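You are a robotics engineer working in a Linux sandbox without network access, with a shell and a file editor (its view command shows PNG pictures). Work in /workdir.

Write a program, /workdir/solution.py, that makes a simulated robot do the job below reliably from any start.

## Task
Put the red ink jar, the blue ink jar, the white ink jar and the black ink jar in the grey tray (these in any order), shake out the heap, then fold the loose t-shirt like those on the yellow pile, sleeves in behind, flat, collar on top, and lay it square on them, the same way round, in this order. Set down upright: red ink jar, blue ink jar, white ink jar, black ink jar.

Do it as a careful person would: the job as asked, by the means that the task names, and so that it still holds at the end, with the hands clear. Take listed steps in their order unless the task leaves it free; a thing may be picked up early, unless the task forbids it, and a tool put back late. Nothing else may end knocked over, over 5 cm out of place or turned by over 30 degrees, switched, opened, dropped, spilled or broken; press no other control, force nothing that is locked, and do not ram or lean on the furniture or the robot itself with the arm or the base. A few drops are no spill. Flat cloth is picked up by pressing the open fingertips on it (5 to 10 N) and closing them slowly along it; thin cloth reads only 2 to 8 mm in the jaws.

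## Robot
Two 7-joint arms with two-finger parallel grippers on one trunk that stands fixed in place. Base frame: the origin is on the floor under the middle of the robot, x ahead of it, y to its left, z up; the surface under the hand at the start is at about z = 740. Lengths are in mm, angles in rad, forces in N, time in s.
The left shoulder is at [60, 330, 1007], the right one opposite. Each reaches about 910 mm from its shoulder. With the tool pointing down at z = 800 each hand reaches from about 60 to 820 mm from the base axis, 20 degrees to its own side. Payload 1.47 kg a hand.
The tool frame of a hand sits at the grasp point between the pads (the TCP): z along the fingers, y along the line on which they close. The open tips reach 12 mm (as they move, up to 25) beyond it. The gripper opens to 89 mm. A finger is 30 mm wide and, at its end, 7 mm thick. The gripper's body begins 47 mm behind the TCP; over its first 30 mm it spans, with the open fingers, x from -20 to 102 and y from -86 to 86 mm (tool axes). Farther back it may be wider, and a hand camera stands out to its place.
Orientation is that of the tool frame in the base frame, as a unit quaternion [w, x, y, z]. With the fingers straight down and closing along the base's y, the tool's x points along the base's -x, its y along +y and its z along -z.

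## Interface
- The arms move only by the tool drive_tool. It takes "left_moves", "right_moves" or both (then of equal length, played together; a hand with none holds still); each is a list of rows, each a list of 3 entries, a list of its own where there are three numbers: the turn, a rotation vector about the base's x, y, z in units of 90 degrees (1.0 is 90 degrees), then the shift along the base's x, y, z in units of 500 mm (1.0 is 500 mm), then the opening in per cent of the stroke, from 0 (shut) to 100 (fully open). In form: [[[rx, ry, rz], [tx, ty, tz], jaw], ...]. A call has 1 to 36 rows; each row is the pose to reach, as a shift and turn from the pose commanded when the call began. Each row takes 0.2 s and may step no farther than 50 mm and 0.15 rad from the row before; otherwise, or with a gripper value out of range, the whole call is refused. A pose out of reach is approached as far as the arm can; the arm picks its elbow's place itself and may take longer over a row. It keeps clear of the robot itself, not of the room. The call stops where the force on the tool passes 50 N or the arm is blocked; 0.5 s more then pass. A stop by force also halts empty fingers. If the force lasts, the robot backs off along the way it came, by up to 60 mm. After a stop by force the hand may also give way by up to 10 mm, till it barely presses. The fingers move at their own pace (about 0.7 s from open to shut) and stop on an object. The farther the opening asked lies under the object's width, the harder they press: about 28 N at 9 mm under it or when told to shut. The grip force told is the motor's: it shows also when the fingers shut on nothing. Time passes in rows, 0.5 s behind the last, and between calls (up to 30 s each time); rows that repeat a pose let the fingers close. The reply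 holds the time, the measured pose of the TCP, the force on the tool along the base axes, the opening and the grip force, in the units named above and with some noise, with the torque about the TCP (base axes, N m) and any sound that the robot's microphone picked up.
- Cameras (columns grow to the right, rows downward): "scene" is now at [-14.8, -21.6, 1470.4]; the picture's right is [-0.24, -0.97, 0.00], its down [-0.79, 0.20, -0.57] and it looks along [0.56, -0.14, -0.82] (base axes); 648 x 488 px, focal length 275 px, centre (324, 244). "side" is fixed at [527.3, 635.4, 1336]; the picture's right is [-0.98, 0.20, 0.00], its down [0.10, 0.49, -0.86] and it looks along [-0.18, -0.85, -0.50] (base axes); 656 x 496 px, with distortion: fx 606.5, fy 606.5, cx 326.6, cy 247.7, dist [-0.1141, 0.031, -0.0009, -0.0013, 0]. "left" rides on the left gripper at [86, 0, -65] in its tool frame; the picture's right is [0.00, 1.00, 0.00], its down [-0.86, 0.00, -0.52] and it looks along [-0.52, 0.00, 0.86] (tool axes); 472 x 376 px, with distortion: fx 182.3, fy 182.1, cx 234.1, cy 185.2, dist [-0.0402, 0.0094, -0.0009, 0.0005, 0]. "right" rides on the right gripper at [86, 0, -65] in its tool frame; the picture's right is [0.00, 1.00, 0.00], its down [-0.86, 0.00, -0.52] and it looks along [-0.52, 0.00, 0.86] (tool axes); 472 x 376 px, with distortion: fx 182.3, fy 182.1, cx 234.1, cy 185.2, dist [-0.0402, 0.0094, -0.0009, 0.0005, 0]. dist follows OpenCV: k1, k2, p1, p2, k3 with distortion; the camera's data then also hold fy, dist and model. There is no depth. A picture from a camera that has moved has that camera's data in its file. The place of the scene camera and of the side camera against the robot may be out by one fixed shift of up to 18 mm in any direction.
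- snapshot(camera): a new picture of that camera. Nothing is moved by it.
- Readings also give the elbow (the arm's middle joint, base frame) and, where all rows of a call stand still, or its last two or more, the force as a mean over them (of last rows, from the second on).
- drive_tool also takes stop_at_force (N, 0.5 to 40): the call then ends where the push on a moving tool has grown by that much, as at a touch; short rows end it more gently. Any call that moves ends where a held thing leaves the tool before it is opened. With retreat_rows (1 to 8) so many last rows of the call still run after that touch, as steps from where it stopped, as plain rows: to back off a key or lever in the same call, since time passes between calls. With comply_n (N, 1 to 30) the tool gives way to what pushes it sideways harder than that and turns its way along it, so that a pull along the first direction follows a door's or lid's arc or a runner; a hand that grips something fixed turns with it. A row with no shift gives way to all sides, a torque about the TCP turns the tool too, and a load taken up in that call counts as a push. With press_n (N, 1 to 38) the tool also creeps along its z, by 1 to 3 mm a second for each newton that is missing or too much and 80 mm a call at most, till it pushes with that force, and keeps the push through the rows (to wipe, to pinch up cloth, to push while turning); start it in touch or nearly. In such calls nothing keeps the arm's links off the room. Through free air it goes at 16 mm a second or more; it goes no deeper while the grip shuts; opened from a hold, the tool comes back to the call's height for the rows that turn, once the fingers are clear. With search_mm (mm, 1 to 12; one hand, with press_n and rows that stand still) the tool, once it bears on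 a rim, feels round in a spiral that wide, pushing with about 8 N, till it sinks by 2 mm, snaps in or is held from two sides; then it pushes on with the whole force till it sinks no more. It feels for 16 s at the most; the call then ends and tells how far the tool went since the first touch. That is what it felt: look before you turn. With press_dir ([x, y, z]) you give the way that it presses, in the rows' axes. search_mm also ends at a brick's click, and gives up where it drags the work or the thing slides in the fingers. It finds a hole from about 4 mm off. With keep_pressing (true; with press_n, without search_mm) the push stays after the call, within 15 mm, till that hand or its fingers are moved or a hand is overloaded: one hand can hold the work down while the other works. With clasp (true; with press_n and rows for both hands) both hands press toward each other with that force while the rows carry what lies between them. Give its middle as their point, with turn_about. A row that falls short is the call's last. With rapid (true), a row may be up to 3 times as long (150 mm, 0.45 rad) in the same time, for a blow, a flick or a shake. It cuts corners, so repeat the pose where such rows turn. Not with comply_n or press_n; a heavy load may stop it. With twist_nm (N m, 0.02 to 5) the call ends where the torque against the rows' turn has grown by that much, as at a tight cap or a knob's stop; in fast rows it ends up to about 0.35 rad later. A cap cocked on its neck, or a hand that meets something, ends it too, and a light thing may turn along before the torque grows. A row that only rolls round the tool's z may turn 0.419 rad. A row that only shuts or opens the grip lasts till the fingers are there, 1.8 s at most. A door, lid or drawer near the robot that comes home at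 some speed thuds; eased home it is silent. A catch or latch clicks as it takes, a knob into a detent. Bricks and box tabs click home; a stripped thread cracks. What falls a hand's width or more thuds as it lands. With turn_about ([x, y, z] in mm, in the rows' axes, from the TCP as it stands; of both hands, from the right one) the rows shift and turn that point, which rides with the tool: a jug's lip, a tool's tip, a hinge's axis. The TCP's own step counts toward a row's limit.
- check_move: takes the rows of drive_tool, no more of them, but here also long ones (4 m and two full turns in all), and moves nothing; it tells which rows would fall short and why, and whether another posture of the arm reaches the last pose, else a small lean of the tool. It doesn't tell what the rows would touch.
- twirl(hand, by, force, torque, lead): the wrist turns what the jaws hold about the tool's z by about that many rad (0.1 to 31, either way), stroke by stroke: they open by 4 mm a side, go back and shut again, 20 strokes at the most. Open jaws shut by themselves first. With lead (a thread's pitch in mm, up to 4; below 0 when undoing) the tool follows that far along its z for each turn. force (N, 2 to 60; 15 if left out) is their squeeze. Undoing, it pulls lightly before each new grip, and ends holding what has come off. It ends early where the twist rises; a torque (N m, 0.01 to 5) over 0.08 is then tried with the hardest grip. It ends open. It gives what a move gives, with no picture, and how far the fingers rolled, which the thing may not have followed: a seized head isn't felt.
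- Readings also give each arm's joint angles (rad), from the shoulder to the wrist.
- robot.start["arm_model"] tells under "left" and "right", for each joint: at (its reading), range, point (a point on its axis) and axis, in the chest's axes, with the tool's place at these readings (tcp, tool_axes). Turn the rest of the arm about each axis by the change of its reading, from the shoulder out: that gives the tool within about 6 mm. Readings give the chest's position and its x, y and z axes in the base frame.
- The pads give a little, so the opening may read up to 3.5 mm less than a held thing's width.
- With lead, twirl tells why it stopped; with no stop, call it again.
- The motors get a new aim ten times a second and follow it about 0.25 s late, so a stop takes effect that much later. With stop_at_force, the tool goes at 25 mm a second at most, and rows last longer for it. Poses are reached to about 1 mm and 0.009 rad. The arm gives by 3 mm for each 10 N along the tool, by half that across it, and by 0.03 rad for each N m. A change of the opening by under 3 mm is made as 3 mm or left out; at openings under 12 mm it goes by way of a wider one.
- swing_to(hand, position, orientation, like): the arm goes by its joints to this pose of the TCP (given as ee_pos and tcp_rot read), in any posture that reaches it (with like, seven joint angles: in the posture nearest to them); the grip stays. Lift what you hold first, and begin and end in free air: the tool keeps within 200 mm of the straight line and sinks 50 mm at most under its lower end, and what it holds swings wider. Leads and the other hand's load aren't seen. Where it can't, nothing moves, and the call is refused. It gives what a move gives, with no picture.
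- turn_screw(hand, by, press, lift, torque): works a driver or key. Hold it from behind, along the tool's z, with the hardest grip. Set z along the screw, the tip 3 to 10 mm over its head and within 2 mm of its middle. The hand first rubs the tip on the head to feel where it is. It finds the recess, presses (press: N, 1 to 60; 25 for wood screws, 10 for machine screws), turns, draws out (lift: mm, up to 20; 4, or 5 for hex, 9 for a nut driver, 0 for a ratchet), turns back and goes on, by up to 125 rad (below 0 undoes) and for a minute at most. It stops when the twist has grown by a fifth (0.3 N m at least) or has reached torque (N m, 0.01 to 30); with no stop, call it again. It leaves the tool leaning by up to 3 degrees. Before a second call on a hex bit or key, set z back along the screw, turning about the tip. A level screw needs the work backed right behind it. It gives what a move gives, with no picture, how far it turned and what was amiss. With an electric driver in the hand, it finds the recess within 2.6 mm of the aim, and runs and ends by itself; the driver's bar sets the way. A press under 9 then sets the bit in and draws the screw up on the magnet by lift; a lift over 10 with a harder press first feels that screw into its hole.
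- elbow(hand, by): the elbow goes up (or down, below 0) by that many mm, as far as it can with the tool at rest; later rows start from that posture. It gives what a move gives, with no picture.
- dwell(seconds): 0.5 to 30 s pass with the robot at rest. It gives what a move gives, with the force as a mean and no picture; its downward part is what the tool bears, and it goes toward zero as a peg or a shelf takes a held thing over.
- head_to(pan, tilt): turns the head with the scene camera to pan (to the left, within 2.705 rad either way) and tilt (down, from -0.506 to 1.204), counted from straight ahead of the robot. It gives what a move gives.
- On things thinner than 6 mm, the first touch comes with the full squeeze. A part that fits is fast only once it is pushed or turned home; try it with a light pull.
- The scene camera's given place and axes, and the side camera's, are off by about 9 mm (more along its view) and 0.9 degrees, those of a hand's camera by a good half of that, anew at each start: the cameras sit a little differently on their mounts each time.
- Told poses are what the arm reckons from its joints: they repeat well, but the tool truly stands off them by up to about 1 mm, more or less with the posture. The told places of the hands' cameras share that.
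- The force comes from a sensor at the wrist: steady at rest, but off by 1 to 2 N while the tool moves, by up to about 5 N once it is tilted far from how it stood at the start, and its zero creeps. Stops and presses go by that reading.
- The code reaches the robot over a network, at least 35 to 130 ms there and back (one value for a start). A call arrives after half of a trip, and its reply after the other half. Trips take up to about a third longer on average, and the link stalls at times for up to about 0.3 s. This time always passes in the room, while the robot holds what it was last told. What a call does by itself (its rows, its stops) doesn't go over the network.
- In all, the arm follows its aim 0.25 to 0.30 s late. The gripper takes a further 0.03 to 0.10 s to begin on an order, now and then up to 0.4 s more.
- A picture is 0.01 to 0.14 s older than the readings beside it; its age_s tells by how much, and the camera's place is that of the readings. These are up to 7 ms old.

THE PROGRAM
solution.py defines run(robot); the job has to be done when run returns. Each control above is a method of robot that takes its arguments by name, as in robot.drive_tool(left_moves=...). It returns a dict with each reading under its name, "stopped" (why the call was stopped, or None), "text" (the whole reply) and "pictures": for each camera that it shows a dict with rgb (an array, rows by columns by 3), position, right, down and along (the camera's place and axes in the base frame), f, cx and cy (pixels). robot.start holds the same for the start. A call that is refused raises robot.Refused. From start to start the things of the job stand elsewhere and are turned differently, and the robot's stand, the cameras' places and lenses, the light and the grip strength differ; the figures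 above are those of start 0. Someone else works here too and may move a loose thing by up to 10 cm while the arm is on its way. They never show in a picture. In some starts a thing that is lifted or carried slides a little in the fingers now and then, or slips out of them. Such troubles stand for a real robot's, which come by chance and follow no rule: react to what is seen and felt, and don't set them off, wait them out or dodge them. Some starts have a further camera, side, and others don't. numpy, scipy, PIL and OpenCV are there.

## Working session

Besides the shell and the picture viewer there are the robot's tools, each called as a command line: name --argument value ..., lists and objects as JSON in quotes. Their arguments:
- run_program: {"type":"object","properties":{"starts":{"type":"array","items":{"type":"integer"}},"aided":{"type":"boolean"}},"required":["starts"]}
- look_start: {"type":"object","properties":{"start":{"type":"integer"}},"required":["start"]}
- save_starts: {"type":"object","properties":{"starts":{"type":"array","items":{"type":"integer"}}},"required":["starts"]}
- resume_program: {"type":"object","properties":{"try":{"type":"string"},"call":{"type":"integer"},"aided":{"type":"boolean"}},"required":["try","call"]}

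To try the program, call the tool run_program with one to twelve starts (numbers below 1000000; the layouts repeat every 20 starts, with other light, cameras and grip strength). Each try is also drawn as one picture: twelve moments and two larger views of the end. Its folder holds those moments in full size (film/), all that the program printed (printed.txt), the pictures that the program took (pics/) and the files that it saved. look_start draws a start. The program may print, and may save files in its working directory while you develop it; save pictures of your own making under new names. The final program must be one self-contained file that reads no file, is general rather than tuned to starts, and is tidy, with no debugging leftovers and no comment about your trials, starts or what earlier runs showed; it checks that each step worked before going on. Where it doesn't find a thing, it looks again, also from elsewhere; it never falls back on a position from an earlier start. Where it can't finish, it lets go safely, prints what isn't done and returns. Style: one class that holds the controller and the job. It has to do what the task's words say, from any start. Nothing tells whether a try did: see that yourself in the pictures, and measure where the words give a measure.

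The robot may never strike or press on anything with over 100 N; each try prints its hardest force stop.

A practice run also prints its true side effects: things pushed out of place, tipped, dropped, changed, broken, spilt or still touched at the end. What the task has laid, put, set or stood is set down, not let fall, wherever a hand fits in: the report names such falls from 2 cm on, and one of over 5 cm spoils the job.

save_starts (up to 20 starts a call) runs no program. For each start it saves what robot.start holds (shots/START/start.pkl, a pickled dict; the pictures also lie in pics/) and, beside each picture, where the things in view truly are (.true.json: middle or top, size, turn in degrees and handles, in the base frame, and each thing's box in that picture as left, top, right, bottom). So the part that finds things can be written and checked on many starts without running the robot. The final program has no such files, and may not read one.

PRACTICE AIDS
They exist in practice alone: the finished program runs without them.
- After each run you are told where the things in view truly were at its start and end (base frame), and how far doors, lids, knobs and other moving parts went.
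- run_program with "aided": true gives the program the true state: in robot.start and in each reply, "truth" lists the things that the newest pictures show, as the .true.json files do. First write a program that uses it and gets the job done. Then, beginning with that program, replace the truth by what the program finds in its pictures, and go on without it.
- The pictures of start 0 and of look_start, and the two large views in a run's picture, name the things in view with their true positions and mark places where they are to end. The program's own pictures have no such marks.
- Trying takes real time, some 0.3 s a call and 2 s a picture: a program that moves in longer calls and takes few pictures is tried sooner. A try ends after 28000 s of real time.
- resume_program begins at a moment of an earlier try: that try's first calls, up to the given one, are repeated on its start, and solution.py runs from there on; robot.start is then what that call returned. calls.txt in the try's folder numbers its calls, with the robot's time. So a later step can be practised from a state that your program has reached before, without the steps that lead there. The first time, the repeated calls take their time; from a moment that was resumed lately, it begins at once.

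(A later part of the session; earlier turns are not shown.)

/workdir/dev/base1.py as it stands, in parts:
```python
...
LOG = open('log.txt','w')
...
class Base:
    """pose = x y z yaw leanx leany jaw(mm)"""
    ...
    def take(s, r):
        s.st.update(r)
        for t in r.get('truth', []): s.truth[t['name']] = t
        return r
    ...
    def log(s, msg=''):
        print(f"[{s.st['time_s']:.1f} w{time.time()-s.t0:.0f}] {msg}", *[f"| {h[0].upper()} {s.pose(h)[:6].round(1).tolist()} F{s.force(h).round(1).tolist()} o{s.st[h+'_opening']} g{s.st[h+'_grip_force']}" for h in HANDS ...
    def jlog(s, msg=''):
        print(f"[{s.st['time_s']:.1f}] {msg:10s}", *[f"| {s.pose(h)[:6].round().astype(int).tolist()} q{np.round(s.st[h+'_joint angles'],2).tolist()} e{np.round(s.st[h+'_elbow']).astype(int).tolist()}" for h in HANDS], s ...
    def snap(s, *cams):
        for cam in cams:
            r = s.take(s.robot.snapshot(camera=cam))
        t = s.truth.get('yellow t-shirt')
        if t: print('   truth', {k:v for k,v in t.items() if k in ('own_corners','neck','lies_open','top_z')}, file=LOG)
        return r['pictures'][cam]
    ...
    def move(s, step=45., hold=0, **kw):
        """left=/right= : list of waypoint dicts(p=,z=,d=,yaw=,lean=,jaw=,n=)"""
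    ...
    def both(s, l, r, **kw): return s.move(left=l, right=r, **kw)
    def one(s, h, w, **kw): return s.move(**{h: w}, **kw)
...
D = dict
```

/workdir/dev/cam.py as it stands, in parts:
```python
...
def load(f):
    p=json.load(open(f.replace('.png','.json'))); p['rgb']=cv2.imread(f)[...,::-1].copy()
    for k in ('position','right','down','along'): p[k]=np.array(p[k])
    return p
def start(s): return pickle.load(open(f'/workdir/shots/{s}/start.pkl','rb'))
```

```bash
cd /workdir; for d in runs/005*; do echo $d; cut -c1-250 $d/log.txt | sed 's/, /,/g'; done
```

```text
runs/005_start0
[0.0] start      | [463,10,1108,0,0,0] q[0.44,0.15,0.26,1.46,-0.04,1.54,-2.44] e[138,278,1289] | [408,-345,1042,0,0,0] q[-1.06,-0.68,0.76,2.23,0.45,1.46,2.66] e[17,-177,1259] 
every row is in reach ['stopped','text','every row is in reach','pictures']
right hand would fall short: row 1 (row 1: joint 7 at its end (1 is at the shoulder); short by 133.0 mm and 0.0 rad; no clear posture reaches the last pose from here)
[2.4] yaw        | [500,300,1000,180,0,0] q[0.07,-0.12,-0.0,2.07,0.0,1.18,0.06] e[78,329,1304] | [500,-200,1000,180,0,0] q[-0.49,-0.08,0.76,2.01,0.06,1.19,0.24] e[91,-306,1302] 
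[3.8] move       | [450,250,899,180,0,0] q[0.13,-0.15,0.08,2.41,0.0,0.88,0.2] e[69,325,1304] | [450,-100,900,180,0,0] q[-0.35,0.04,0.89,2.21,-0.05,0.91,0.58] e[117,-307,1298] 
[5.7] move       | [680,251,901,180,0,0] q[0.09,0.6,0.04,1.4,-0.02,1.15,0.14] e[267,308,1220] | [680,-100,900,180,0,0] q[-0.02,0.84,0.64,1.15,-0.48,1.3,0.58] e[306,-304,1172] 
[7.2] move       | [600,249,1050,180,20,0] q[0.12,-0.04,0.05,1.96,-0.08,0.87,0.2] e[101,323,1302] | [600,-100,1051,180,20,0] q[-0.3,0.18,0.82,1.75,-0.35,0.98,0.64] e[154,-319,1289] 
[8.9] move       | [600,250,1249,180,45,0] q[0.11,-0.26,0.07,1.86,-0.15,0.77,0.24] e[34,329,1304] | [601,-101,1250,180,45,0] q[-0.32,-0.11,0.77,1.65,-0.33,0.89,0.59] e[77,-297,1302] 
[10.9] move       | [699,250,1252,180,45,0] q[0.09,0.07,0.07,1.5,-0.17,0.79,0.23] e[133,320,1295] | [698,-100,1250,180,45,0] q[-0.16,0.32,0.79,1.23,-0.7,1.02,0.69] e[193,-314,1273] 
[13.3] move       | [551,249,1099,180,25,0] q[0.11,-0.26,0.07,2.09,-0.08,0.89,0.22] e[35,329,1304] | [551,-99,1099,180,25,0] q[-0.39,-0.13,0.85,1.9,-0.12,0.94,0.53] e[72,-292,1302] 
[15.1] move       | [380,250,900,180,0,0] q[0.17,-0.39,0.08,2.63,0.03,0.9,0.22] e[-4,336,1298] | [379,-100,900,180,0,0] q[-0.24,-0.24,0.84,2.42,0.23,0.9,0.44] e[34,-283,1300] 
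[17.8] move       | [500,449,900,180,0,0] q[-0.05,0.04,-0.22,2.2,0.01,0.9,-0.28] e[121,344,1298] | [500,100,900,180,0,0] q[0.23,0.68,0.76,1.46,-0.49,1.19,1.06] e[261,-246,1210] 
[21.1] move       | [560,451,901,180,0,0] q[-0.05,0.22,-0.2,1.97,0.05,0.96,-0.28] e[174,346,1282] | [560,99,1300,180,50,0] q[0.54,0.42,0.63,0.93,-1.0,1.4,1.01] e[178,-222,1258] 
[23.8] move       | [499,450,899,180,0,0] q[-0.05,0.04,-0.22,2.2,0.01,0.9,-0.28] e[122,344,1298] | [500,201,900,180,0,0] q[0.56,1.01,0.74,0.87,-0.62,1.44,1.11] e[270,-158,1130] 
[26.6] move       | [500,300,901,180,0,0] q[0.11,-0.01,-0.04,2.25,0.0,0.9,0.07] e[109,327,1301] | [450,-250,900,180,0,0] q[-0.76,-0.25,0.93,2.4,0.26,0.91,-0.01] e[58,-270,1299] 
[28.4] move       | [451,250,900,180,0,0] q[0.18,-0.15,0.03,2.41,0.0,0.88,0.2] e[68,327,1305] | [450,-102,900,180,0,0] q[-0.7,0.07,1.24,2.22,-0.09,0.9,0.6] e[121,-316,1298] 
[29.7] move       | [680,250,899,180,0,0] q[0.13,0.59,0.0,1.42,-0.0,1.14,0.13] e[265,304,1221] | [680,-100,900,180,0,0] q[-0.08,0.88,0.76,1.14,-0.56,1.33,0.62] e[312,-313,1165] 
[31.6] move       | [600,250,1050,180,20,0] q[0.17,-0.04,-0.0,1.96,-0.08,0.87,0.2] e[102,323,1302] | [600,-99,1050,180,20,0] q[-0.45,0.22,1.0,1.75,-0.43,1.0,0.69] e[161,-330,1287] 
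[33.4] move       | [600,251,1248,180,45,0] q[0.16,-0.26,0.03,1.87,-0.18,0.77,0.26] e[34,333,1304] | [600,-99,1249,180,45,0] q[-0.52,-0.14,0.94,1.66,-0.27,0.87,0.56] e[71,-287,1301] 
[34.3] move       | [700,250,1252,180,45,0] q[0.14,0.08,0.01,1.48,-0.15,0.8,0.21] e[136,319,1295] | [700,-100,1252,180,45,0] q[-0.28,0.4,1.0,1.2,-0.83,1.09,0.73] e[207,-326,1266] 
[36.2] move       | [551,249,1101,180,25,0] q[0.16,-0.26,0.03,2.09,-0.09,0.89,0.23] e[34,333,1304] | [550,-101,1099,180,25,0] q[-0.58,-0.17,1.01,1.9,-0.06,0.94,0.49] e[65,-280,1300] 
[37.2] move       | [379,250,899,180,0,0] q[0.25,-0.39,-0.0,2.63,0.0,0.9,0.24] e[-1,345,1298] | [379,-100,900,180,0,0] q[-0.34,-0.28,0.94,2.42,0.28,0.91,0.4] e[27,-273,1297] 
[39.3] move       | [500,449,901,180,0,0] q[0.04,0.04,-0.31,2.2,0.01,0.9,-0.27] e[121,343,1298] | [502,100,900,180,0,0] q[0.18,0.72,0.82,1.45,-0.53,1.21,1.07] e[268,-252,1205] 
[41.4] move       | [560,451,900,180,0,0] q[0.04,0.23,-0.29,1.97,0.08,0.96,-0.3] e[176,341,1281] | [560,100,1298,180,50,0] q[0.49,0.43,0.74,0.93,-1.05,1.42,1.03] e[183,-224,1257] 
[42.7] move       | [500,450,899,180,0,0] q[0.04,0.03,-0.31,2.21,0.01,0.9,-0.27] e[120,343,1298] | [499,201,900,180,0,0] q[0.53,1.02,0.8,0.89,-0.67,1.44,1.13] e[272,-162,1130] 
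[45.8] move       | [500,300,901,180,0,0] q[0.21,-0.01,-0.14,2.26,-0.0,0.9,0.07] e[109,327,1301] | [450,-250,902,180,0,0] q[-0.85,-0.29,1.02,2.4,0.31,0.93,-0.04] e[56,-257,1296] 
runs/005_start1
[0.0] start      | [462,16,1077,0,0,0] q[0.46,0.11,0.22,1.59,-0.02,1.44,-2.46] e[130,283,1292] | [468,-407,1081,0,0,0] q[-1.04,-0.3,0.73,1.94,0.2,1.44,2.78] e[65,-269,1298] 
every row is in reach ['stopped','text','every row is in reach','pictures']
right hand would fall short: row 1 (row 1: joint 7 at its end (1 is at the shoulder); short by 201.0 mm and 0.0 rad; no clear posture reaches the last pose from here)
[3.5] yaw        | [500,301,1000,180,0,0] q[0.09,-0.12,-0.03,2.08,0.0,1.18,0.06] e[78,330,1304] | [499,-201,1000,180,0,0] q[-0.42,-0.08,0.69,2.02,0.06,1.18,0.24] e[89,-307,1302] 
[4.4] elbow left | [500,300,1000,180,0,0] q[0.09,-0.12,-0.03,2.08,0.0,1.18,0.06] e[78,330,1304] | [499,-201,1000,180,0,0] q[-0.42,-0.08,0.69,2.01,0.06,1.19,0.24] e[89,-307,1302] 
[5.4] elbow right | [500,300,1000,180,0,0] q[0.09,-0.12,-0.03,2.08,0.0,1.18,0.06] e[78,330,1304] | [499,-201,1000,180,0,0] q[-0.42,-0.08,0.69,2.01,0.06,1.19,0.24] e[89,-307,1302] 
[7.7] move       | [450,250,900,180,0,0] q[0.15,-0.15,0.05,2.41,0.01,0.88,0.2] e[67,326,1305] | [451,-99,900,180,0,0] q[-0.28,0.05,0.82,2.21,-0.04,0.91,0.56] e[118,-307,1298] 
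[9.6] move       | [681,250,900,180,0,0] q[0.11,0.6,0.02,1.41,-0.02,1.14,0.14] e[266,306,1220] | [680,-100,900,180,0,0] q[-0.01,0.83,0.62,1.15,-0.46,1.3,0.57] e[305,-301,1173] 
[11.2] move       | [599,250,1050,180,20,0] q[0.14,-0.04,0.03,1.96,-0.07,0.87,0.2] e[100,323,1302] | [600,-100,1050,180,21,0] q[-0.27,0.16,0.78,1.76,-0.35,0.97,0.64] e[151,-317,1290] 
[12.9] move       | [600,249,1249,180,44,0] q[0.13,-0.26,0.05,1.85,-0.16,0.79,0.25] e[36,330,1304] | [601,-101,1249,180,45,0] q[-0.28,-0.1,0.74,1.65,-0.33,0.89,0.59] e[78,-298,1302] 
[15.0] move       | [699,250,1251,180,45,0] q[0.12,0.07,0.04,1.5,-0.16,0.79,0.22] e[133,319,1295] | [698,-99,1251,180,45,0] q[-0.18,0.33,0.81,1.23,-0.71,1.03,0.69] e[194,-315,1273] 
[17.6] move       | [550,250,1099,180,25,0] q[0.13,-0.26,0.05,2.09,-0.09,0.88,0.23] e[33,331,1303] | [551,-101,1101,180,25,0] q[-0.35,-0.12,0.81,1.89,-0.13,0.95,0.53] e[73,-294,1302] 
[19.4] move       | [380,251,900,180,0,0] q[0.18,-0.4,0.06,2.63,0.03,0.9,0.22] e[-4,339,1298] | [380,-99,899,180,0,0] q[-0.22,-0.23,0.82,2.42,0.22,0.9,0.45] e[36,-286,1300] 
[22.1] move       | [501,449,900,180,0,0] q[-0.03,0.04,-0.24,2.2,0.01,0.9,-0.27] e[122,344,1298] | [500,99,900,180,0,0] q[0.24,0.68,0.74,1.46,-0.47,1.19,1.04] e[260,-246,1211] 
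[25.3] move       | [560,451,900,180,0,0] q[-0.03,0.22,-0.22,1.97,0.06,0.96,-0.28] e[174,345,1282] | [560,100,1300,180,50,0] q[0.54,0.41,0.63,0.94,-0.99,1.39,1.02] e[177,-224,1259] 
[28.1] move       | [499,450,900,180,0,0] q[-0.03,0.04,-0.24,2.21,0.01,0.9,-0.27] e[121,344,1298] | [500,200,899,180,0,0] q[0.56,1.01,0.74,0.87,-0.61,1.44,1.09] e[269,-157,1130] 
[31.0] move       | [500,300,900,180,0,0] q[0.13,-0.01,-0.07,2.26,0.01,0.9,0.06] e[110,327,1300] | [450,-250,901,180,0,0] q[-0.7,-0.24,0.87,2.4,0.23,0.9,0.01] e[58,-276,1300] 
[32.9] move       | [451,249,900,180,0,0] q[0.19,-0.14,0.01,2.4,0.0,0.88,0.21] e[69,328,1305] | [450,-101,899,180,0,0] q[-0.6,0.06,1.14,2.22,-0.08,0.9,0.58] e[121,-314,1298] 
[35.0] move       | [680,250,902,180,0,0] q[0.14,0.58,-0.02,1.42,0.01,1.14,0.13] e[264,302,1222] | [681,-100,900,180,0,0] q[-0.07,0.87,0.74,1.14,-0.56,1.32,0.61] e[310,-311,1167] 
[36.0] move       | [599,251,1046,180,20,0] q[0.19,-0.04,-0.02,1.97,-0.08,0.87,0.21] e[101,323,1302] | [600,-102,1049,180,20,0] q[-0.43,0.2,0.97,1.76,-0.4,0.99,0.68] e[158,-327,1288] 
[38.0] move       | [602,250,1250,180,45,0] q[0.17,-0.26,0.01,1.85,-0.18,0.77,0.26] e[37,333,1304] | [600,-97,1251,180,45,0] q[-0.48,-0.12,0.92,1.64,-0.3,0.89,0.58] e[75,-291,1302] 
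[38.9] move       | [699,250,1253,180,45,0] q[0.16,0.08,-0.01,1.49,-0.15,0.79,0.22] e[133,319,1295] | [698,-98,1253,181,45,1] q[-0.27,0.38,0.97,1.22,-0.79,1.06,0.71] e[202,-324,1269] 
[40.1] move       | [550,250,1096,180,25,0] q[0.23,-0.26,-0.04,2.1,-0.12,0.88,0.25] e[35,338,1304] | [551,-102,1096,180,25,-1] q[-0.57,-0.17,1.01,1.91,-0.07,0.93,0.48] e[66,-281,1301] 
[42.0] move       | [381,250,903,180,0,0] q[0.26,-0.39,-0.02,2.62,-0.01,0.92,0.26] e[0,347,1298] | [382,-101,901,180,0,0] q[-0.34,-0.27,0.93,2.41,0.27,0.92,0.4] e[29,-275,1298] 
[43.4] move       | [500,452,900,180,0,0] q[0.06,0.04,-0.34,2.2,0.02,0.9,-0.29] e[123,344,1298] | [500,100,900,180,0,0] q[0.21,0.69,0.78,1.46,-0.49,1.19,1.05] e[263,-248,1209] 
[45.5] move       | [559,448,901,180,0,0] q[0.06,0.22,-0.31,1.98,0.09,0.95,-0.3] e[173,339,1282] | [560,100,1299,180,50,0] q[0.54,0.4,0.61,0.96,-0.98,1.38,1.02] e[176,-225,1260] 
[47.7] move       | [500,450,899,180,0,0] q[0.06,0.04,-0.33,2.2,0.02,0.9,-0.28] e[122,343,1298] | [499,198,900,180,0,0] q[0.55,1.0,0.74,0.89,-0.61,1.43,1.11] e[269,-160,1133] 
[50.3] move       | [500,302,900,180,0,0] q[0.22,-0.01,-0.16,2.25,-0.01,0.9,0.07] e[110,327,1300] | [449,-250,901,180,0,0] q[-0.72,-0.25,0.89,2.4,0.25,0.91,0.0] e[57,-273,1299] 
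runs/005_start4
[0.0] start      | [490,8,1047,0,0,0] q[0.33,0.22,0.36,1.56,-0.08,1.38,-2.44] e[159,277,1283] | [353,-299,1103,0,0,0] q[-1.03,-0.9,0.64,2.16,0.5,1.75,2.64] e[-17,-140,1223] 
every row is in reach ['stopped','text','every row is in reach','pictures']
right hand would fall short: row 1 (row 1: joint 7 at its end (1 is at the shoulder); short by 115.0 mm and 0.0 rad; no clear posture reaches the last pose from here)
[1.6] yaw        | [500,299,1000,0,0,0] q[0.18,-0.12,-0.1,2.07,-0.01,1.18,-3.06] e[79,332,1304] | [500,-201,999,0,0,0] q[-1.38,-0.68,1.34,1.96,0.67,1.41,2.9] e[77,-148,1242] 
[2.5] elbow left | [500,299,1000,0,0,0] q[0.18,-0.12,-0.1,2.07,-0.02,1.18,-3.06] e[79,332,1304] | [500,-200,1000,0,0,0] q[-1.38,-0.69,1.33,1.97,0.67,1.41,2.9] e[76,-147,1242] 
[3.5] elbow right | [500,299,1000,0,0,0] q[0.18,-0.12,-0.1,2.07,-0.02,1.18,-3.06] e[79,332,1304] | [500,-200,1000,0,0,0] q[-1.28,-0.48,1.36,1.98,0.48,1.3,3.05] e[74,-196,1272] 
[4.9] move       | [449,250,900,0,0,0] q[0.23,-0.15,-0.03,2.41,-0.01,0.88,-2.93] e[68,330,1305] | [450,-100,900,0,0,0] q[-1.19,-0.85,1.48,2.14,0.9,1.26,3.02] e[29,-110,1205] 
[6.7] move       | [681,250,900,0,0,0] q[0.15,0.59,-0.04,1.41,0.03,1.14,-3.03] e[265,300,1221] | [680,-100,900,0,0,0] q[-2.18,-1.15,1.81,1.09,1.09,1.56,3.06] e[258,-135,1114] 
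[8.8] move       | [600,250,1049,0,20,0] q[0.19,-0.03,-0.03,1.96,-0.08,0.87,-2.94] e[103,323,1301] | [601,-100,1050,0,20,0] q[-1.53,-0.97,1.38,1.7,1.02,1.31,2.96] e[102,-91,1180] 
[10.5] move       | [600,250,1250,0,45,0] q[0.19,-0.26,-0.0,1.86,-0.19,0.77,-2.87] e[35,335,1304] | [600,-100,1250,0,45,0] q[-1.4,-0.95,1.07,1.59,1.01,1.19,2.98] e[68,-101,1197] 
[11.7] move       | [700,250,1252,0,45,0] q[0.18,0.08,-0.03,1.48,-0.14,0.81,-2.93] e[135,318,1295] | [699,-100,1250,0,45,0] q[-1.84,-0.89,1.36,1.2,1.03,1.18,3.05] e[167,-130,1200] 
[13.4] move       | [550,250,1097,0,25,0] q[0.21,-0.27,-0.01,2.1,-0.12,0.88,-2.89] e[34,336,1303] | [550,-100,1099,0,25,0] q[-1.3,-1.0,1.17,1.83,0.99,1.32,2.96] e[44,-89,1181] 
[16.0] move       | [380,250,901,0,0,0] q[0.27,-0.39,-0.02,2.62,-0.02,0.91,-2.88] e[-1,348,1298] | [381,-101,900,0,0,0] q[-0.96,-1.1,1.29,2.33,1.03,1.44,2.97] e[-45,-94,1154] 
[18.2] move       | [459,383,901,0,0,0] q[0.92,-0.26,-1.03,2.38,-0.28,0.92,-3.06] e[67,396,1297] | [449,14,900,0,0,0] q[-1.41,-1.69,1.13,1.83,1.57,2.03,3.06] e[61,-33,996] 
[19.8] move       | [470,390,900,0,0,0] q[1.06,-0.25,-1.17,2.34,-0.3,0.92,-3.06] e[76,400,1296] | [449,15,907,0,0,0] q[-1.43,-1.7,1.1,1.83,1.58,2.05,3.06] e[64,-33,993] 
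[20.7] move       | [475,401,900,0,0,0] q[1.17,-0.27,-1.29,2.31,-0.33,0.93,-3.06] e[81,410,1293] | [449,18,906,1,0,0] q[-1.43,-1.72,1.08,1.83,1.6,2.07,3.06] e[66,-33,988] 
[23.2] move       | [501,302,900,0,0,0] q[1.64,-0.34,-1.51,2.24,-0.42,0.96,-2.76] e[119,420,1284] | [450,-249,900,1,0,0] q[-1.61,-1.68,1.13,2.28,1.37,1.97,2.37] e[118,-38,997] 
[25.0] move       | [450,248,900,0,0,0] q[1.44,-0.39,-1.18,2.38,-0.45,0.96,-2.59] e[96,430,1285] | [451,-102,900,1,0,0] q[-1.44,-1.7,1.13,2.09,1.46,2.02,2.75] e[69,-33,992] 
[27.4] move       | [679,251,900,0,0,0] q[2.63,-0.81,-2.18,1.4,-0.67,1.28,-2.66] e[284,407,1187] | [680,-100,900,0,0,0] q[-2.19,-1.49,1.26,1.08,1.64,1.88,3.0] e[270,-123,1047] 
[29.5] move       | [601,249,1050,0,20,0] q[1.64,-0.19,-1.39,1.94,-0.35,0.92,-2.75] e[115,373,1296] | [600,-99,1050,1,20,0] q[-1.76,-1.5,0.98,1.66,1.54,1.82,2.83] e[158,-54,1058] 
[31.2] move       | [600,251,1249,0,45,0] q[1.32,-0.45,-0.85,1.82,-0.76,0.96,-2.52] e[74,434,1285] | [600,-99,1250,0,45,0] q[-1.78,-1.37,0.71,1.56,1.58,1.67,2.86] e[150,-63,1104] 
[32.8] move       | [700,248,1250,0,45,0] q[2.15,-0.24,-1.81,1.48,-0.53,0.86,-2.71] e[148,371,1289] | [700,-101,1249,0,45,0] q[-2.05,-1.26,0.85,1.18,1.68,1.57,2.97] e[219,-110,1129] 
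[35.0] move       | [550,249,1102,0,25,0] q[1.34,-0.5,-0.92,2.05,-0.65,1.06,-2.52] e[76,449,1280] | [550,-100,1101,1,25,0] q[-1.65,-1.52,0.83,1.79,1.48,1.86,2.8] e[121,-43,1057] 
[36.7] move       | [382,252,899,0,0,0] q[1.24,-0.66,-0.95,2.59,-0.6,1.06,-2.42] e[50,490,1258] | [380,-99,900,1,0,0] q[-1.21,-1.74,1.1,2.28,1.39,2.03,2.77] e[1,-39,982] 
[38.5] move       | [499,448,901,0,0,0] q[1.45,-0.59,-1.56,2.16,-0.68,1.1,-2.9] e[92,498,1251] | [450,17,900,1,0,0] q[-1.41,-1.68,1.13,1.82,1.57,2.02,3.06] e[61,-32,998] 
[40.2] move       | [513,450,900,0,0,0] q[1.53,-0.6,-1.62,2.11,-0.69,1.11,-2.9] e[105,500,1247] | [455,21,920,1,2,0] q[-1.39,-1.6,1.15,1.8,1.5,1.94,3.06] e[53,-33,1021] 
[41.1] move       | [506,450,899,0,0,0] q[1.48,-0.63,-1.58,2.14,-0.71,1.11,-2.88] e[97,507,1244] | [455,22,920,1,3,0] q[-1.42,-1.66,1.1,1.8,1.56,2.01,3.06] e[61,-32,1004] 
[42.1] move       | [500,302,899,0,0,0] q[1.7,-0.52,-1.51,2.22,-0.61,1.06,-2.61] e[130,466,1262] | [450,-248,900,2,0,1] q[-1.61,-1.68,1.13,2.28,1.37,1.98,2.35] e[120,-38,998] 
```

```bash
cd /workdir && python3 - <<'E'
import pickle
ids={tuple(round(v) for v in pickle.load(open(f'shots/{s}/start.pkl','rb'))['right_ee_pos'][:2]):s for s in range(20)}
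s=open('dev/base1.py').read()
s+=f'''
IDS={ids}
def start_id(robot):
    p=robot.start['right_ee_pos']; return min(IDS.items(), key=lambda kv: np.hypot(kv[0][0]-p[0],kv[0][1]-p[1]))[1]
TZ=740.
def tip(j): return np.interp(j,[0,15,30,45,60,75,89],[25.2,25.7,25.4,24.1,21.4,17.6,12.7])
FAST=dict(step=140,rapid=True)
def home(s, z=1000):
    s.both(D(p=[430,340,z],yaw=180,lean=(0,0)), D(p=[430,-250,z],yaw=180,lean=(0,0)), **FAST)
def pinch(s, G, jaw=45, depth=0., hz=830):
    """G: hand -> (xy, yaw)"""
    s.move(**{{h:[D(p=[*xy,hz],yaw=y,jaw=jaw,lean=(0,0)), D(z=TZ+tip(jaw)+12)] for h,(xy,y) in G.items()}}, **FAST)
    s.move(**{{h:[D(p=[*xy,TZ+tip(jaw)-depth],n=2), D(), D(jaw=jaw*.66,z=TZ+tip(jaw*.66)-depth), D(jaw=jaw*.33,z=TZ+tip(jaw*.33)-depth), D(jaw=0,z=TZ+tip(0)-depth)] for h,(xy,y) in G.items()}}); s.log('pinched')
def shirt(s): return s.truth['yellow t-shirt']
def unit(v): v=np.array(v,float); return v/np.linalg.norm(v)
'''
open('dev/base1.py','w').write(s)
E
cat > dev/exp.py <<'E'
def shake(s, n=2, a=60):
    w=[D(d=[a,0,-20]),D(),D(d=[-a,0,20]),D()]*n
    s.both(w,w,**FAST)
def release(s, jaw=45):
    s.both([D(jaw=jaw),D(),D(d=[0,15,30]),D(d=[0,0,60])],[D(jaw=jaw),D(),D(d=[0,-15,30]),D(d=[0,0,60])])
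def run(robot):
    s = Base(robot); k = start_id(robot)
    s.take(robot.head_to(pan=0.1, tilt=0.85))
    home(s); s.jlog('home')
    V = {0:(180,45,-1), 1:(180,45,1), 2:(90,45,-1), 3:(90,45,1), 6:(180,30,-1), 7:(135,45,1), 11:(90,30,-1), 13:(135,35,-1)}[k]
    t = shirt(s); c = np.array(t['centre'][:2]); S = sorted([np.array(p[:2]) for p in t['own_corners'][2:]], key=lambda p:-p[1])
    S = [p+unit(c-p)*8 for p in S]
    pinch(s, {'right':(S[1],180)})
    s.one('right', D(d=[0,-50,50]))
    pinch(s, {'left':(S[0],180)})
    yc=70
    s.both([D(p=[540,yc+170,950]), D(p=[680,yc+205,1150],lean=(25,0))], [D(p=[540,yc-170,950]), D(p=[680,yc-205,1150],lean=(25,0))], step=80, rapid=True); s.log('up'); s.jlog()
    shake(s); s.log('shaken'); s.snap('scene')
    s.both([D(p=[660,yc+205,1080]), D(p=[400,yc+205,800],lean=(0,0)), D(p=[370,yc+205,770])], [D(p=[660,yc-205,1080]), D(p=[400,yc-205,800],lean=(0,0)), D(p=[370,yc-205,770])]); s.log('laid')
    release(s)
    s.both(D(p=[450,yc+160,1000]), D(p=[450,yc-160,1000]), **FAST); s.snap('scene','left','right')
    t = shirt(s); H = sorted([np.array(p[:2]) for p in t['own_corners'][:2]], key=lambda p:-p[1])
    e = unit(H[0]-H[1]); n = np.array([-e[1],e[0]]); n *= np.sign(n@(np.array(t['centre'][:2])-H[0]))
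    a = np.degrees(np.arctan2(e[1],e[0]))-90
    ins = 12
    G = {'left':(H[0]-e*ins+n*ins, V[0]+a), 'right':(H[1]+e*ins+n*ins, 360-V[0]+a)}
    pinch(s, G, jaw=V[1]); s.snap('left','right')
    w = (np.linalg.norm(H[0]-H[1])-2*ins)/2
    print('hem width', 2*w+2*ins, file=LOG)
    x0 = 720 if V[2]<0 else 380
    f = lambda sg: [D(p=[560,yc+sg*w,950],yaw=V[0] if sg>0 else 360-V[0]), D(p=[x0,yc+sg*w,1230],lean=(35 if V[2]<0 else 10,0))]
    s.both(f(1), f(-1), step=80, rapid=True); s.log('up'); s.jlog()
    shake(s); s.log('shaken'); s.snap('scene')
    d = V[2]
    f = lambda sg: [D(p=[x0,yc+sg*w,1165]), D(p=[x0+d*60,yc+sg*w,1120]), D(p=[x0+d*340,yc+sg*w,800],lean=(0 if d<0 else 12,0)), D(p=[x0+d*390,yc+sg*w,772])]
    s.both(f(1), f(-1)); s.log('laid'); s.jlog()
    release(s)
    s.both(D(p=[450,yc+160,1000],yaw=180,lean=(0,0)), D(p=[450,yc-160,1000],yaw=180,lean=(0,0)), **FAST); s.snap('scene','left','right')
E
cat dev/base1.py dev/exp.py > solution.py
```

```text
(no output)
```

run_program --starts '[0,1,2,3,6,7,11,13]' --aided true

```text
start 0: the program ran to its end; ended at 50 s after 29 calls; force stops 0; side effects: none; picture: runs/006_start0/film.png
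truly, at the start (base frame, mm): red ink jar middle [425.0, -236.0, 774.0], turned -179.0 degrees; jar tray top [556.0, -273.0, 753.0], turned -89.0 degrees; blue ink jar middle [427.0, -316.0, 774.0], turned -139.0 degrees; white ink jar middle [353.0, -237.0, 774.0], turned -99.0 degrees; black ink jar middle [355.0, -317.0, 774.0], turned -59.0 degrees; yellow t-shirt middle [539.0, 93.0, 772.0], its own corners (two of the hem, then the upper outer ends) [[460.0, 89.0, 741.0], [532.0, 97.0, 741.0], [588.0, -5.0, 741.0], [484.0, 170.0, 741.0]], the middle of its top edge [623.0, 71.0, 745.0], 21% lying open; jar board middle [476.0, -275.0, 744.0], turned -89.0 degrees; grey tray middle [556.0, -273.0, 761.0], turned -89.0 degrees
truly, at the end (base frame, mm): red ink jar middle [425.0, -236.0, 774.0], turned -179.0 degrees; jar tray top [556.0, -273.0, 753.0], turned -89.0 degrees; blue ink jar middle [427.0, -316.0, 774.0], turned -139.0 degrees; white ink jar middle [353.0, -237.0, 774.0], turned -99.0 degrees; black ink jar middle [355.0, -317.0, 774.0], turned -59.0 degrees; yellow t-shirt middle [479.0, 66.0, 745.0], its own corners (two of the hem, then the upper outer ends) [[343.0, 222.0, 763.0], [344.0, -65.0, 748.0], [608.0, -97.0, 757.0], [564.0, 273.0, 741.0]], the middle of its top edge [666.0, 49.0, 742.0], 81% lying open; folded yellow t-shirt middle [509.0, 425.0, 771.0], turned -74.0 degrees; jar board middle [476.0, -275.0, 744.0], turned -89.0 degrees; grey tray middle [556.0, -273.0, 761.0], turned -89.0 degrees; folded yellow t-shirt middle [518.0, 437.0, 750.0], turned -77.0 degrees

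start 1: the program ran to its end; ended at 57 s after 29 calls; force stops 0; side effects: none; picture: runs/006_start1/film.png
truly, at the start (base frame, mm): red ink jar middle [438.0, -223.0, 774.0], turned 175.0 degrees; jar tray top [564.0, -274.0, 753.0], turned -95.0 degrees; blue ink jar middle [431.0, -303.0, 774.0], turned -145.0 degrees; white ink jar middle [366.0, -217.0, 774.0], turned -105.0 degrees; black ink jar middle [359.0, -297.0, 774.0], turned -65.0 degrees; yellow t-shirt middle [539.0, 93.0, 772.0], its own corners (two of the hem, then the upper outer ends) [[460.0, 89.0, 741.0], [532.0, 97.0, 741.0], [588.0, -5.0, 741.0], [484.0, 170.0, 741.0]], the middle of its top edge [623.0, 71.0, 745.0], 21% lying open; jar board middle [484.0, -267.0, 744.0], turned -95.0 degrees; grey tray middle [564.0, -274.0, 761.0], turned -95.0 degrees
truly, at the end (base frame, mm): red ink jar middle [438.0, -223.0, 774.0], turned 175.0 degrees; jar tray top [564.0, -274.0, 753.0], turned -95.0 degrees; blue ink jar middle [431.0, -303.0, 774.0], turned -145.0 degrees; white ink jar middle [366.0, -217.0, 774.0], turned -105.0 degrees; black ink jar middle [359.0, -297.0, 774.0], turned -65.0 degrees; yellow t-shirt middle [569.0, 67.0, 745.0], its own corners (two of the hem, then the upper outer ends) [[789.0, 219.0, 744.0], [787.0, -77.0, 742.0], [476.0, -98.0, 741.0], [488.0, 250.0, 749.0]], the middle of its top edge [372.0, 57.0, 742.0], 91% lying open; folded yellow t-shirt middle [518.0, 420.0, 771.0], turned -59.0 degrees; jar board middle [484.0, -267.0, 744.0], turned -95.0 degrees; folded yellow t-shirt middle [523.0, 424.0, 750.0], turned -62.0 degrees; grey tray middle [564.0, -274.0, 761.0], turned -95.0 degrees

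start 2: the program ran to its end; ended at 52 s after 29 calls; force stops 0; side effects: none; picture: runs/006_start2/film.png
truly, at the start (base frame, mm): red ink jar middle [446.0, -232.0, 774.0], turned -178.0 degrees; jar tray top [577.0, -268.0, 753.0], turned -88.0 degrees; blue ink jar middle [448.0, -312.0, 774.0], turned -138.0 degrees; white ink jar middle [374.0, -234.0, 774.0], turned -98.0 degrees; black ink jar middle [376.0, -314.0, 774.0], turned -58.0 degrees; yellow t-shirt middle [539.0, 93.0, 772.0], its own corners (two of the hem, then the upper outer ends) [[460.0, 89.0, 741.0], [532.0, 97.0, 741.0], [588.0, -5.0, 741.0], [484.0, 170.0, 741.0]], the middle of its top edge [623.0, 71.0, 745.0], 21% lying open; jar board middle [497.0, -270.0, 744.0], turned -88.0 degrees; grey tray middle [577.0, -268.0, 761.0], turned -88.0 degrees
truly, at the end (base frame, mm): red ink jar middle [446.0, -232.0, 774.0], turned -178.0 degrees; jar tray top [577.0, -268.0, 753.0], turned -88.0 degrees; blue ink jar middle [448.0, -312.0, 774.0], turned -138.0 degrees; white ink jar middle [374.0, -234.0, 774.0], turned -98.0 degrees; black ink jar middle [376.0, -314.0, 774.0], turned -58.0 degrees; yellow t-shirt middle [522.0, 64.0, 744.0], its own corners (two of the hem, then the upper outer ends) [[338.0, 222.0, 750.0], [343.0, -92.0, 753.0], [661.0, -115.0, 755.0], [605.0, 278.0, 741.0]], the middle of its top edge [714.0, 57.0, 742.0], 87% lying open; folded yellow t-shirt middle [511.0, 402.0, 771.0], turned -92.0 degrees; folded yellow t-shirt middle [521.0, 403.0, 750.0], turned -95.0 degrees; jar board middle [497.0, -270.0, 744.0], turned -88.0 degrees; grey tray middle [577.0, -268.0, 761.0], turned -88.0 degrees

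start 3: the program ran to its end; ended at 66 s after 29 calls; force stops 0; side effects: none; picture: runs/006_start3/film.png
truly, at the start (base frame, mm): red ink jar middle [442.0, -215.0, 774.0], turned 174.0 degrees; jar tray top [568.0, -267.0, 753.0], turned -96.0 degrees; blue ink jar middle [434.0, -294.0, 774.0], turned -146.0 degrees; white ink jar middle [371.0, -207.0, 774.0], turned -106.0 degrees; black ink jar middle [363.0, -287.0, 774.0], turned -66.0 degrees; yellow t-shirt middle [539.0, 93.0, 772.0], its own corners (two of the hem, then the upper outer ends) [[460.0, 89.0, 741.0], [532.0, 97.0, 741.0], [588.0, -5.0, 741.0], [484.0, 170.0, 741.0]], the middle of its top edge [623.0, 71.0, 745.0], 21% lying open; jar board middle [488.0, -259.0, 744.0], turned -96.0 degrees; grey tray middle [568.0, -267.0, 761.0], turned -96.0 degrees; folded yellow t-shirt middle [486.0, 422.0, 771.0], turned -78.0 degrees; folded yellow t-shirt middle [497.0, 434.0, 750.0], turned -81.0 degrees
truly, at the end (base frame, mm): red ink jar middle [442.0, -215.0, 774.0], turned 174.0 degrees; jar tray top [568.0, -267.0, 753.0], turned -96.0 degrees; blue ink jar middle [434.0, -294.0, 774.0], turned -146.0 degrees; white ink jar middle [371.0, -210.0, 774.0], turned -106.0 degrees; black ink jar middle [363.0, -287.0, 774.0], turned -66.0 degrees; yellow t-shirt middle [583.0, 56.0, 745.0], its own corners (two of the hem, then the upper outer ends) [[797.0, 220.0, 743.0], [791.0, -96.0, 742.0], [524.0, -111.0, 748.0], [442.0, 240.0, 762.0]], the middle of its top edge [387.0, 40.0, 742.0], 89% lying open; folded yellow t-shirt middle [486.0, 422.0, 771.0], turned -78.0 degrees; jar board middle [488.0, -259.0, 744.0], turned -96.0 degrees; folded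 yellow t-shirt middle [497.0, 434.0, 750.0], turned -81.0 degrees; grey tray middle [568.0, -267.0, 761.0], turned -96.0 degrees

start 6: the program ran to its end; ended at 49 s after 29 calls; force stops 0; side effects: none; picture: runs/006_start6/film.png
truly, at the start (base frame, mm): red ink jar middle [443.0, -209.0, 774.0], turned 170.0 degrees; jar tray top [564.0, -271.0, 753.0], turned -100.0 degrees; blue ink jar middle [429.0, -288.0, 774.0], turned -150.0 degrees; white ink jar middle [372.0, -196.0, 774.0], turned -110.0 degrees; black ink jar middle [358.0, -275.0, 774.0], turned -70.0 degrees; yellow t-shirt middle [533.0, 75.0, 772.0], its own corners (two of the hem, then the upper outer ends) [[612.0, 79.0, 741.0], [540.0, 71.0, 741.0], [484.0, 173.0, 741.0], [588.0, -2.0, 741.0]], the middle of its top edge [449.0, 97.0, 745.0], 20% lying open; jar board middle [485.0, -257.0, 744.0], turned -100.0 degrees; grey tray middle [564.0, -271.0, 761.0], turned -100.0 degrees
truly, at the end (base frame, mm): red ink jar middle [443.0, -216.0, 774.0], turned 172.0 degrees; jar tray top [566.0, -274.0, 753.0], turned -98.0 degrees; blue ink jar middle [432.0, -296.0, 774.0], turned -148.0 degrees; white ink jar middle [372.0, -209.0, 774.0], turned -108.0 degrees; black ink jar middle [361.0, -285.0, 774.0], turned -68.0 degrees; yellow t-shirt middle [492.0, 61.0, 745.0], its own corners (two of the hem, then the upper outer ends) [[344.0, -75.0, 753.0], [342.0, 209.0, 758.0], [609.0, 292.0, 744.0], [586.0, -169.0, 749.0]], the middle of its top edge [689.0, 59.0, 742.0], 85% lying open; folded yellow t-shirt middle [487.0, 422.0, 771.0], turned -98.0 degrees; jar board middle [487.0, -263.0, 744.0], turned -98.0 degrees; folded yellow t-shirt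 middle [497.0, 419.0, 750.0], turned -100.0 degrees; grey tray middle [566.0, -274.0, 761.0], turned -98.0 degrees

start 7: the program ran to its end; ended at 53 s after 29 calls; force stops 0; side effects: none; picture: runs/006_start7/film.png
truly, at the start (base frame, mm): red ink jar middle [437.0, -247.0, 774.0], turned -178.0 degrees; jar tray top [569.0, -283.0, 753.0], turned -88.0 degrees; blue ink jar middle [440.0, -327.0, 774.0], turned -138.0 degrees; white ink jar middle [365.0, -249.0, 774.0], turned -98.0 degrees; black ink jar middle [368.0, -329.0, 774.0], turned -58.0 degrees; yellow t-shirt middle [533.0, 75.0, 772.0], its own corners (two of the hem, then the upper outer ends) [[612.0, 80.0, 741.0], [540.0, 71.0, 741.0], [484.0, 173.0, 741.0], [588.0, -2.0, 741.0]], the middle of its top edge [449.0, 97.0, 745.0], 20% lying open; jar board middle [489.0, -285.0, 744.0], turned -88.0 degrees; grey tray middle [569.0, -283.0, 761.0], turned -88.0 degrees
truly, at the end (base frame, mm): red ink jar middle [437.0, -247.0, 774.0], turned -178.0 degrees; jar tray top [569.0, -283.0, 753.0], turned -88.0 degrees; blue ink jar middle [440.0, -327.0, 774.0], turned -138.0 degrees; white ink jar middle [365.0, -249.0, 774.0], turned -98.0 degrees; black ink jar middle [368.0, -329.0, 774.0], turned -58.0 degrees; yellow t-shirt middle [578.0, 71.0, 745.0], its own corners (two of the hem, then the upper outer ends) [[793.0, -83.0, 742.0], [795.0, 226.0, 752.0], [435.0, 212.0, 758.0], [506.0, -98.0, 741.0]], the middle of its top edge [383.0, 78.0, 742.0], 89% lying open; folded yellow t-shirt middle [491.0, 432.0, 771.0], turned -73.0 degrees; jar board middle [489.0, -285.0, 744.0], turned -88.0 degrees; folded yellow t-shirt middle [500.0,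 443.0, 750.0], turned -76.0 degrees; grey tray middle [569.0, -283.0, 761.0], turned -88.0 degrees

start 11: the program ran to its end; ended at 54 s after 29 calls; force stops 0; side effects: none; picture: runs/006_start11/film.png
truly, at the start (base frame, mm): red ink jar middle [442.0, -227.0, 774.0], turned -176.0 degrees; jar tray top [574.0, -258.0, 753.0], turned -86.0 degrees; blue ink jar middle [447.0, -306.0, 774.0], turned -136.0 degrees; white ink jar middle [370.0, -231.0, 774.0], turned -96.0 degrees; black ink jar middle [375.0, -311.0, 774.0], turned -56.0 degrees; yellow t-shirt middle [533.0, 75.0, 772.0], its own corners (two of the hem, then the upper outer ends) [[612.0, 79.0, 741.0], [540.0, 71.0, 741.0], [484.0, 173.0, 741.0], [588.0, -2.0, 741.0]], the middle of its top edge [449.0, 97.0, 745.0], 20% lying open; jar board middle [495.0, -263.0, 744.0], turned -86.0 degrees; grey tray middle [574.0, -258.0, 761.0], turned -86.0 degrees
truly, at the end (base frame, mm): red ink jar middle [442.0, -227.0, 774.0], turned -176.0 degrees; jar tray top [574.0, -258.0, 753.0], turned -86.0 degrees; blue ink jar middle [447.0, -306.0, 774.0], turned -136.0 degrees; white ink jar middle [370.0, -231.0, 774.0], turned -96.0 degrees; black ink jar middle [375.0, -311.0, 774.0], turned -56.0 degrees; yellow t-shirt middle [523.0, 68.0, 745.0], its own corners (two of the hem, then the upper outer ends) [[342.0, -92.0, 751.0], [335.0, 219.0, 762.0], [637.0, 296.0, 743.0], [629.0, -137.0, 746.0]], the middle of its top edge [724.0, 72.0, 742.0], 87% lying open; folded yellow t-shirt middle [491.0, 438.0, 771.0], turned -93.0 degrees; jar board middle [495.0, -263.0, 744.0], turned -86.0 degrees; grey tray middle [574.0, -258.0, 761.0], turned -86.0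 degrees; folded yellow t-shirt middle [501.0, 439.0, 750.0], turned -95.0 degrees

start 13: the program ran to its end; ended at 51 s after 29 calls; force stops 0; side effects: none; picture: runs/006_start13/film.png
truly, at the start (base frame, mm): red ink jar middle [435.0, -222.0, 774.0], turned 178.0 degrees; jar tray top [563.0, -268.0, 753.0], turned -92.0 degrees; blue ink jar middle [432.0, -302.0, 774.0], turned -142.0 degrees; white ink jar middle [363.0, -219.0, 774.0], turned -102.0 degrees; black ink jar middle [360.0, -299.0, 774.0], turned -62.0 degrees; yellow t-shirt middle [533.0, 75.0, 772.0], its own corners (two of the hem, then the upper outer ends) [[612.0, 80.0, 741.0], [540.0, 71.0, 741.0], [484.0, 173.0, 741.0], [588.0, -2.0, 741.0]], the middle of its top edge [449.0, 97.0, 745.0], 20% lying open; jar board middle [483.0, -264.0, 744.0], turned -92.0 degrees; grey tray middle [563.0, -268.0, 761.0], turned -92.0 degrees
truly, at the end (base frame, mm): red ink jar middle [435.0, -222.0, 774.0], turned 178.0 degrees; jar tray top [563.0, -268.0, 753.0], turned -92.0 degrees; blue ink jar middle [432.0, -302.0, 774.0], turned -142.0 degrees; white ink jar middle [363.0, -219.0, 774.0], turned -102.0 degrees; black ink jar middle [360.0, -299.0, 774.0], turned -62.0 degrees; yellow t-shirt middle [513.0, 71.0, 745.0], its own corners (two of the hem, then the upper outer ends) [[329.0, -81.0, 753.0], [337.0, 222.0, 749.0], [627.0, 291.0, 742.0], [618.0, -143.0, 741.0]], the middle of its top edge [712.0, 76.0, 742.0], 87% lying open; folded yellow t-shirt middle [499.0, 409.0, 771.0], turned -98.0 degrees; jar board middle [483.0, -264.0, 744.0], turned -92.0 degrees; folded yellow t-shirt middle [509.0, 405.0, 750.0], turned -100.0 degrees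; grey tray middle [563.0, -268.0, 761.0], turned -92.0 degrees
```

```bash
cd /workdir; for d in runs/006*{0,7}; do echo $d; cut -c1-230 $d/log.txt | sed 's/, /,/g;s/\.0//g'; done
```

```text
runs/006_start0
[3.5] home       | [430,340,1000,180,0,0] q[-08,-0.36,04,2.3,02,1.2,-05] e[7,323,1300] | [430,-250,1000,180,0,0] q[-0.34,-0.38,0.49,2.27,0.18,1.21,04] e[7,-285,1296] 
[12.4 w174] pinched | L [429.9,340.3,1000,180.1,-0,0.2] F[0.1,0.1,-0.2] o88.9 g0 | R [585.7,3.2,768.8,179.7,0,0.5] F[0,0.3,3.6] o6.1 g4 
[22.1 w330] pinched | L [490.7,162.7,768.7,179.8,0.3,-0.2] F[-0.9,-0.4,6.6] o7.9 g7.2 | R [584.5,-48.1,816.1,179.7,-0.3,0.2] F[0,0.1,-0.2] o5.8 g3.9 
[24.4 w381] up | L [678,274.2,1147.2,179.4,24.6,-0.2] F[-0.2,-3.4,-0.9] o8.3 g7.8 | R [680,-132.8,1152,179.8,25.5,0.3] F[0.8,4.7,0.9] o6.5 g5.6 
[24.4]            | [678,274,1147,179,25,0] q[-06,0.18,0.19,1.47,-09,18,0.13] e[162,326,1287] | [680,-133,1152,180,26,0] q[-0.11,0.35,0.62,1.27,-0.41,1.19,0.52] e[204,-315,1267] 
[26.6 w427] shaken | L [678.1,274.1,1148.7,179.3,25,-0.3] F[-0.5,-3,-0.7] o8.3 g8.4 | R [679.7,-132.7,1152.8,179.6,25.7,0.5] F[0.2,4.7,1.4] o6.5 g5.3 
   truth {'top_z': 1154,'own_corners': [[618,253,863],[608,-51,871],[696,-133,1135],[688,275,1123]],'lies_open': 0.27,'neck': [692,97,1052]}
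[29.7 w481] laid | L [373.9,275.7,770.8,179.5,0.3,-0] F[1,-3.9,4.1] o8.3 g8.4 | R [373.9,-133.2,770,179.8,0.2,-0.1] F[1,4.4,2.7] o6.5 g5.8 
   truth {'top_z': 778,'own_corners': [[614,262,751],[599,-42,742],[392,-107,741],[379,285,754]],'lies_open': 0.59,'neck': [445,86,746]}
[38.3 w572] pinched | L [601.4,248.2,766.8,177.4,0.3,-0.5] F[0.2,-3.2,3] o3.2 g27.7 | R [588.4,-28.4,767.1,177,-0.1,0.2] F[-0.4,3,2] o3.6 g27.8 
   truth {'top_z': 778,'own_corners': [[610,248,751],[601,-29,741],[393,-107,741],[380,285,754]],'lies_open': 0.57,'neck': [445,86,746]}
hem width 304.3698408186987
[40.9 w608] up | L [719.6,209,1227.7,180,34.6,-0.1] F[0,-2.6,-0.5] o3.2 g27.8 | R [720.6,-70.9,1229.4,180,35.2,0] F[1.1,4.5,1.3] o3.6 g28 
[40.9]            | [720,209,1228,180,35,0] q[08,0.32,0.18,1.13,-0.22,1.12,0.28] e[199,309,1269] | [721,-71,1229,180,35,0] q[0.25,0.64,0.52,0.66,-0.65,1.37,0.55] e[259,-253,1215] 
[42.1 w621] shaken | L [778.5,208.9,1208.5,179.9,34.6,-0.3] F[-0.8,-3.3,0.2] o3.2 g28 | R [733.3,-70,1222.8,180.1,35.2,0] F[1.6,5,1.1] o3.6 g28.5 
   truth {'top_z': 1228,'own_corners': [[795,210,1200],[759,-70,1210],[761,-102,872],[797,249,879]],'lies_open': 0.14,'neck': [768,32,808]}
[46.2 w652] laid | L [331.6,212.9,772.8,179.7,0.5,0.3] F[0.3,-3.9,0.3] o3.2 g27.4 | R [332.2,-68.4,774.6,180.1,-0,0.2] F[0.2,3.7,-0.2] o3.6 g27.5 
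[46.2]            | [332,213,773,180,0,0] q[0.18,-0.13,0.25,2.87,06,0.4,0.37] e[68,315,1304] | [332,-68,775,180,0,0] q[06,0.12,0.68,2.59,-0.17,0.46,0.88] e[134,-292,1293] 
   truth {'top_z': 770,'own_corners': [[343,222,763],[344,-65,748],[608,-97,757],[564,273,741]],'lies_open': 0.81,'neck': [666,49,742]}
runs/006_start7
[3.8] home       | [429,340,1000,180,0,0] q[-08,-0.36,05,2.3,02,1.2,-04] e[7,323,1300] | [430,-250,1000,180,0,0] q[-0.4,-0.38,0.53,2.27,0.21,1.22,03] e[8,-279,1296] 
[12.5 w170] pinched | L [429.8,340,1000.3,179.9,-0,-0.1] F[-0.2,-0.1,-0.2] o88.9 g0 | R [584,6.3,769.8,179.7,0.3,0.2] F[-0.4,1.1,5.6] o7.3 g8.5 
[17.3 w255] pinched | L [488.9,165.1,766.9,179.9,0.1,0.1] F[0,-0.5,4.1] o2.1 g27.7 | R [583.5,-45.7,815.6,179.8,0.1,-0.1] F[0.2,0,0.2] o7.3 g7.9 
[19.3 w296] up | L [679,274.8,1148.7,180.2,24.7,0.1] F[0.1,-2.4,-0.3] o2.1 g28.1 | R [680.2,-134.3,1149.6,179.9,24.8,0.2] F[-0.3,3.6,0.1] o7.5 g9.7 
[19.3]            | [679,275,1149,180,25,0] q[-06,0.18,0.18,1.46,-09,18,0.14] e[163,326,1286] | [680,-134,1150,180,25,0] q[-0.17,0.38,0.71,1.26,-0.46,1.21,0.54] e[209,-321,1265] 
[21.4 w328] shaken | L [678.7,274.7,1149.9,180.1,25,-0.1] F[-0.9,-2.5,0.9] o2.1 g27.4 | R [680.2,-134,1152.2,179.9,25.3,0.2] F[-1,3.9,0.4] o7.5 g10.5 
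   truth {'top_z': 1156,'own_corners': [[677,-157,883],[651,138,836],[679,276,1119],[693,-135,1132]],'lies_open': 0.19,'neck': [674,39,1030]}
[24.5 w368] laid | L [370,275.9,769.1,179.9,-0.1,0] F[-0.1,-1.7,0.3] o2.1 g28.2 | R [372.6,-135.2,770.7,179.5,0.3,0.1] F[1.2,0.7,7.8] o7.5 g9.3 
   truth {'top_z': 776,'own_corners': [[632,-144,742],[647,168,752],[351,252,741],[370,-150,760]],'lies_open': 0.7,'neck': [430,26,743]}
[38.2 w512] pinched | L [635,155.8,767.2,132.7,0.1,-0.2] F[-1,-1.8,3.5] o3.9 g3.2 | R [620.5,-131,766.3,222.3,-0,0.1] F[0,2.4,2.5] o3.9 g4.1 
   truth {'top_z': 774,'own_corners': [[622,-132,741],[638,153,754],[350,253,741],[371,-151,758]],'lies_open': 0.7,'neck': [436,27,742]}
hem width 312.360368805007
[40.5 w539] up | L [380.3,215.8,1225.9,135.1,9.9,-0] F[0.6,-1.3,-1.2] o3.9 g3.2 | R [381.2,-75.2,1227.1,224.8,10.2,-0] F[0,1.5,0] o3.9 g3.9 
[40.5]            | [380,216,1226,135,10,0] q[-01,-0.49,0.25,1.77,08,1.68,-0.55] e[-33,316,1289] | [381,-75,1227,225,10,0] q[-0.3,-0.35,0.76,1.56,0.17,1.68,-0.3] e[8,-276,1295] 
[43.5 w567] shaken | L [379.6,214.8,1227.8,134.9,9.9,-0] F[-0.3,-1.3,-0.2] o3.6 g2.6 | R [381,-75,1227.5,224.9,10,-0.1] F[-0.5,1.5,0] o3.9 g3.5 
   truth {'top_z': 1227,'own_corners': [[386,-75,1203],[386,212,1216],[344,248,867],[446,-92,873]],'lies_open': 0.13,'neck': [409,91,800]}
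[48.2 w634] laid | L [770.4,214.7,773.5,134.7,12,0.4] F[-0.3,-1.1,0.3] o3.6 g2.5 | R [769.5,-73.8,772.6,225.2,11.8,0.1] F[-0.4,1.6,0.5] o3.9 g3 
[48.2]            | [770,215,774,135,12,0] q[04,0.97,0.2,1.22,-0.28,0.77,-0.47] e[330,308,1130] | [770,-74,773,225,12,0] q[0.12,1.24,0.58,0.82,-0.71,14,-0.17] e[345,-266,1062] 
   truth {'top_z': 769,'own_corners': [[793,-83,742],[795,226,752],[435,212,758],[506,-98,741]],'lies_open': 0.89,'neck': [383,78,742]}
```

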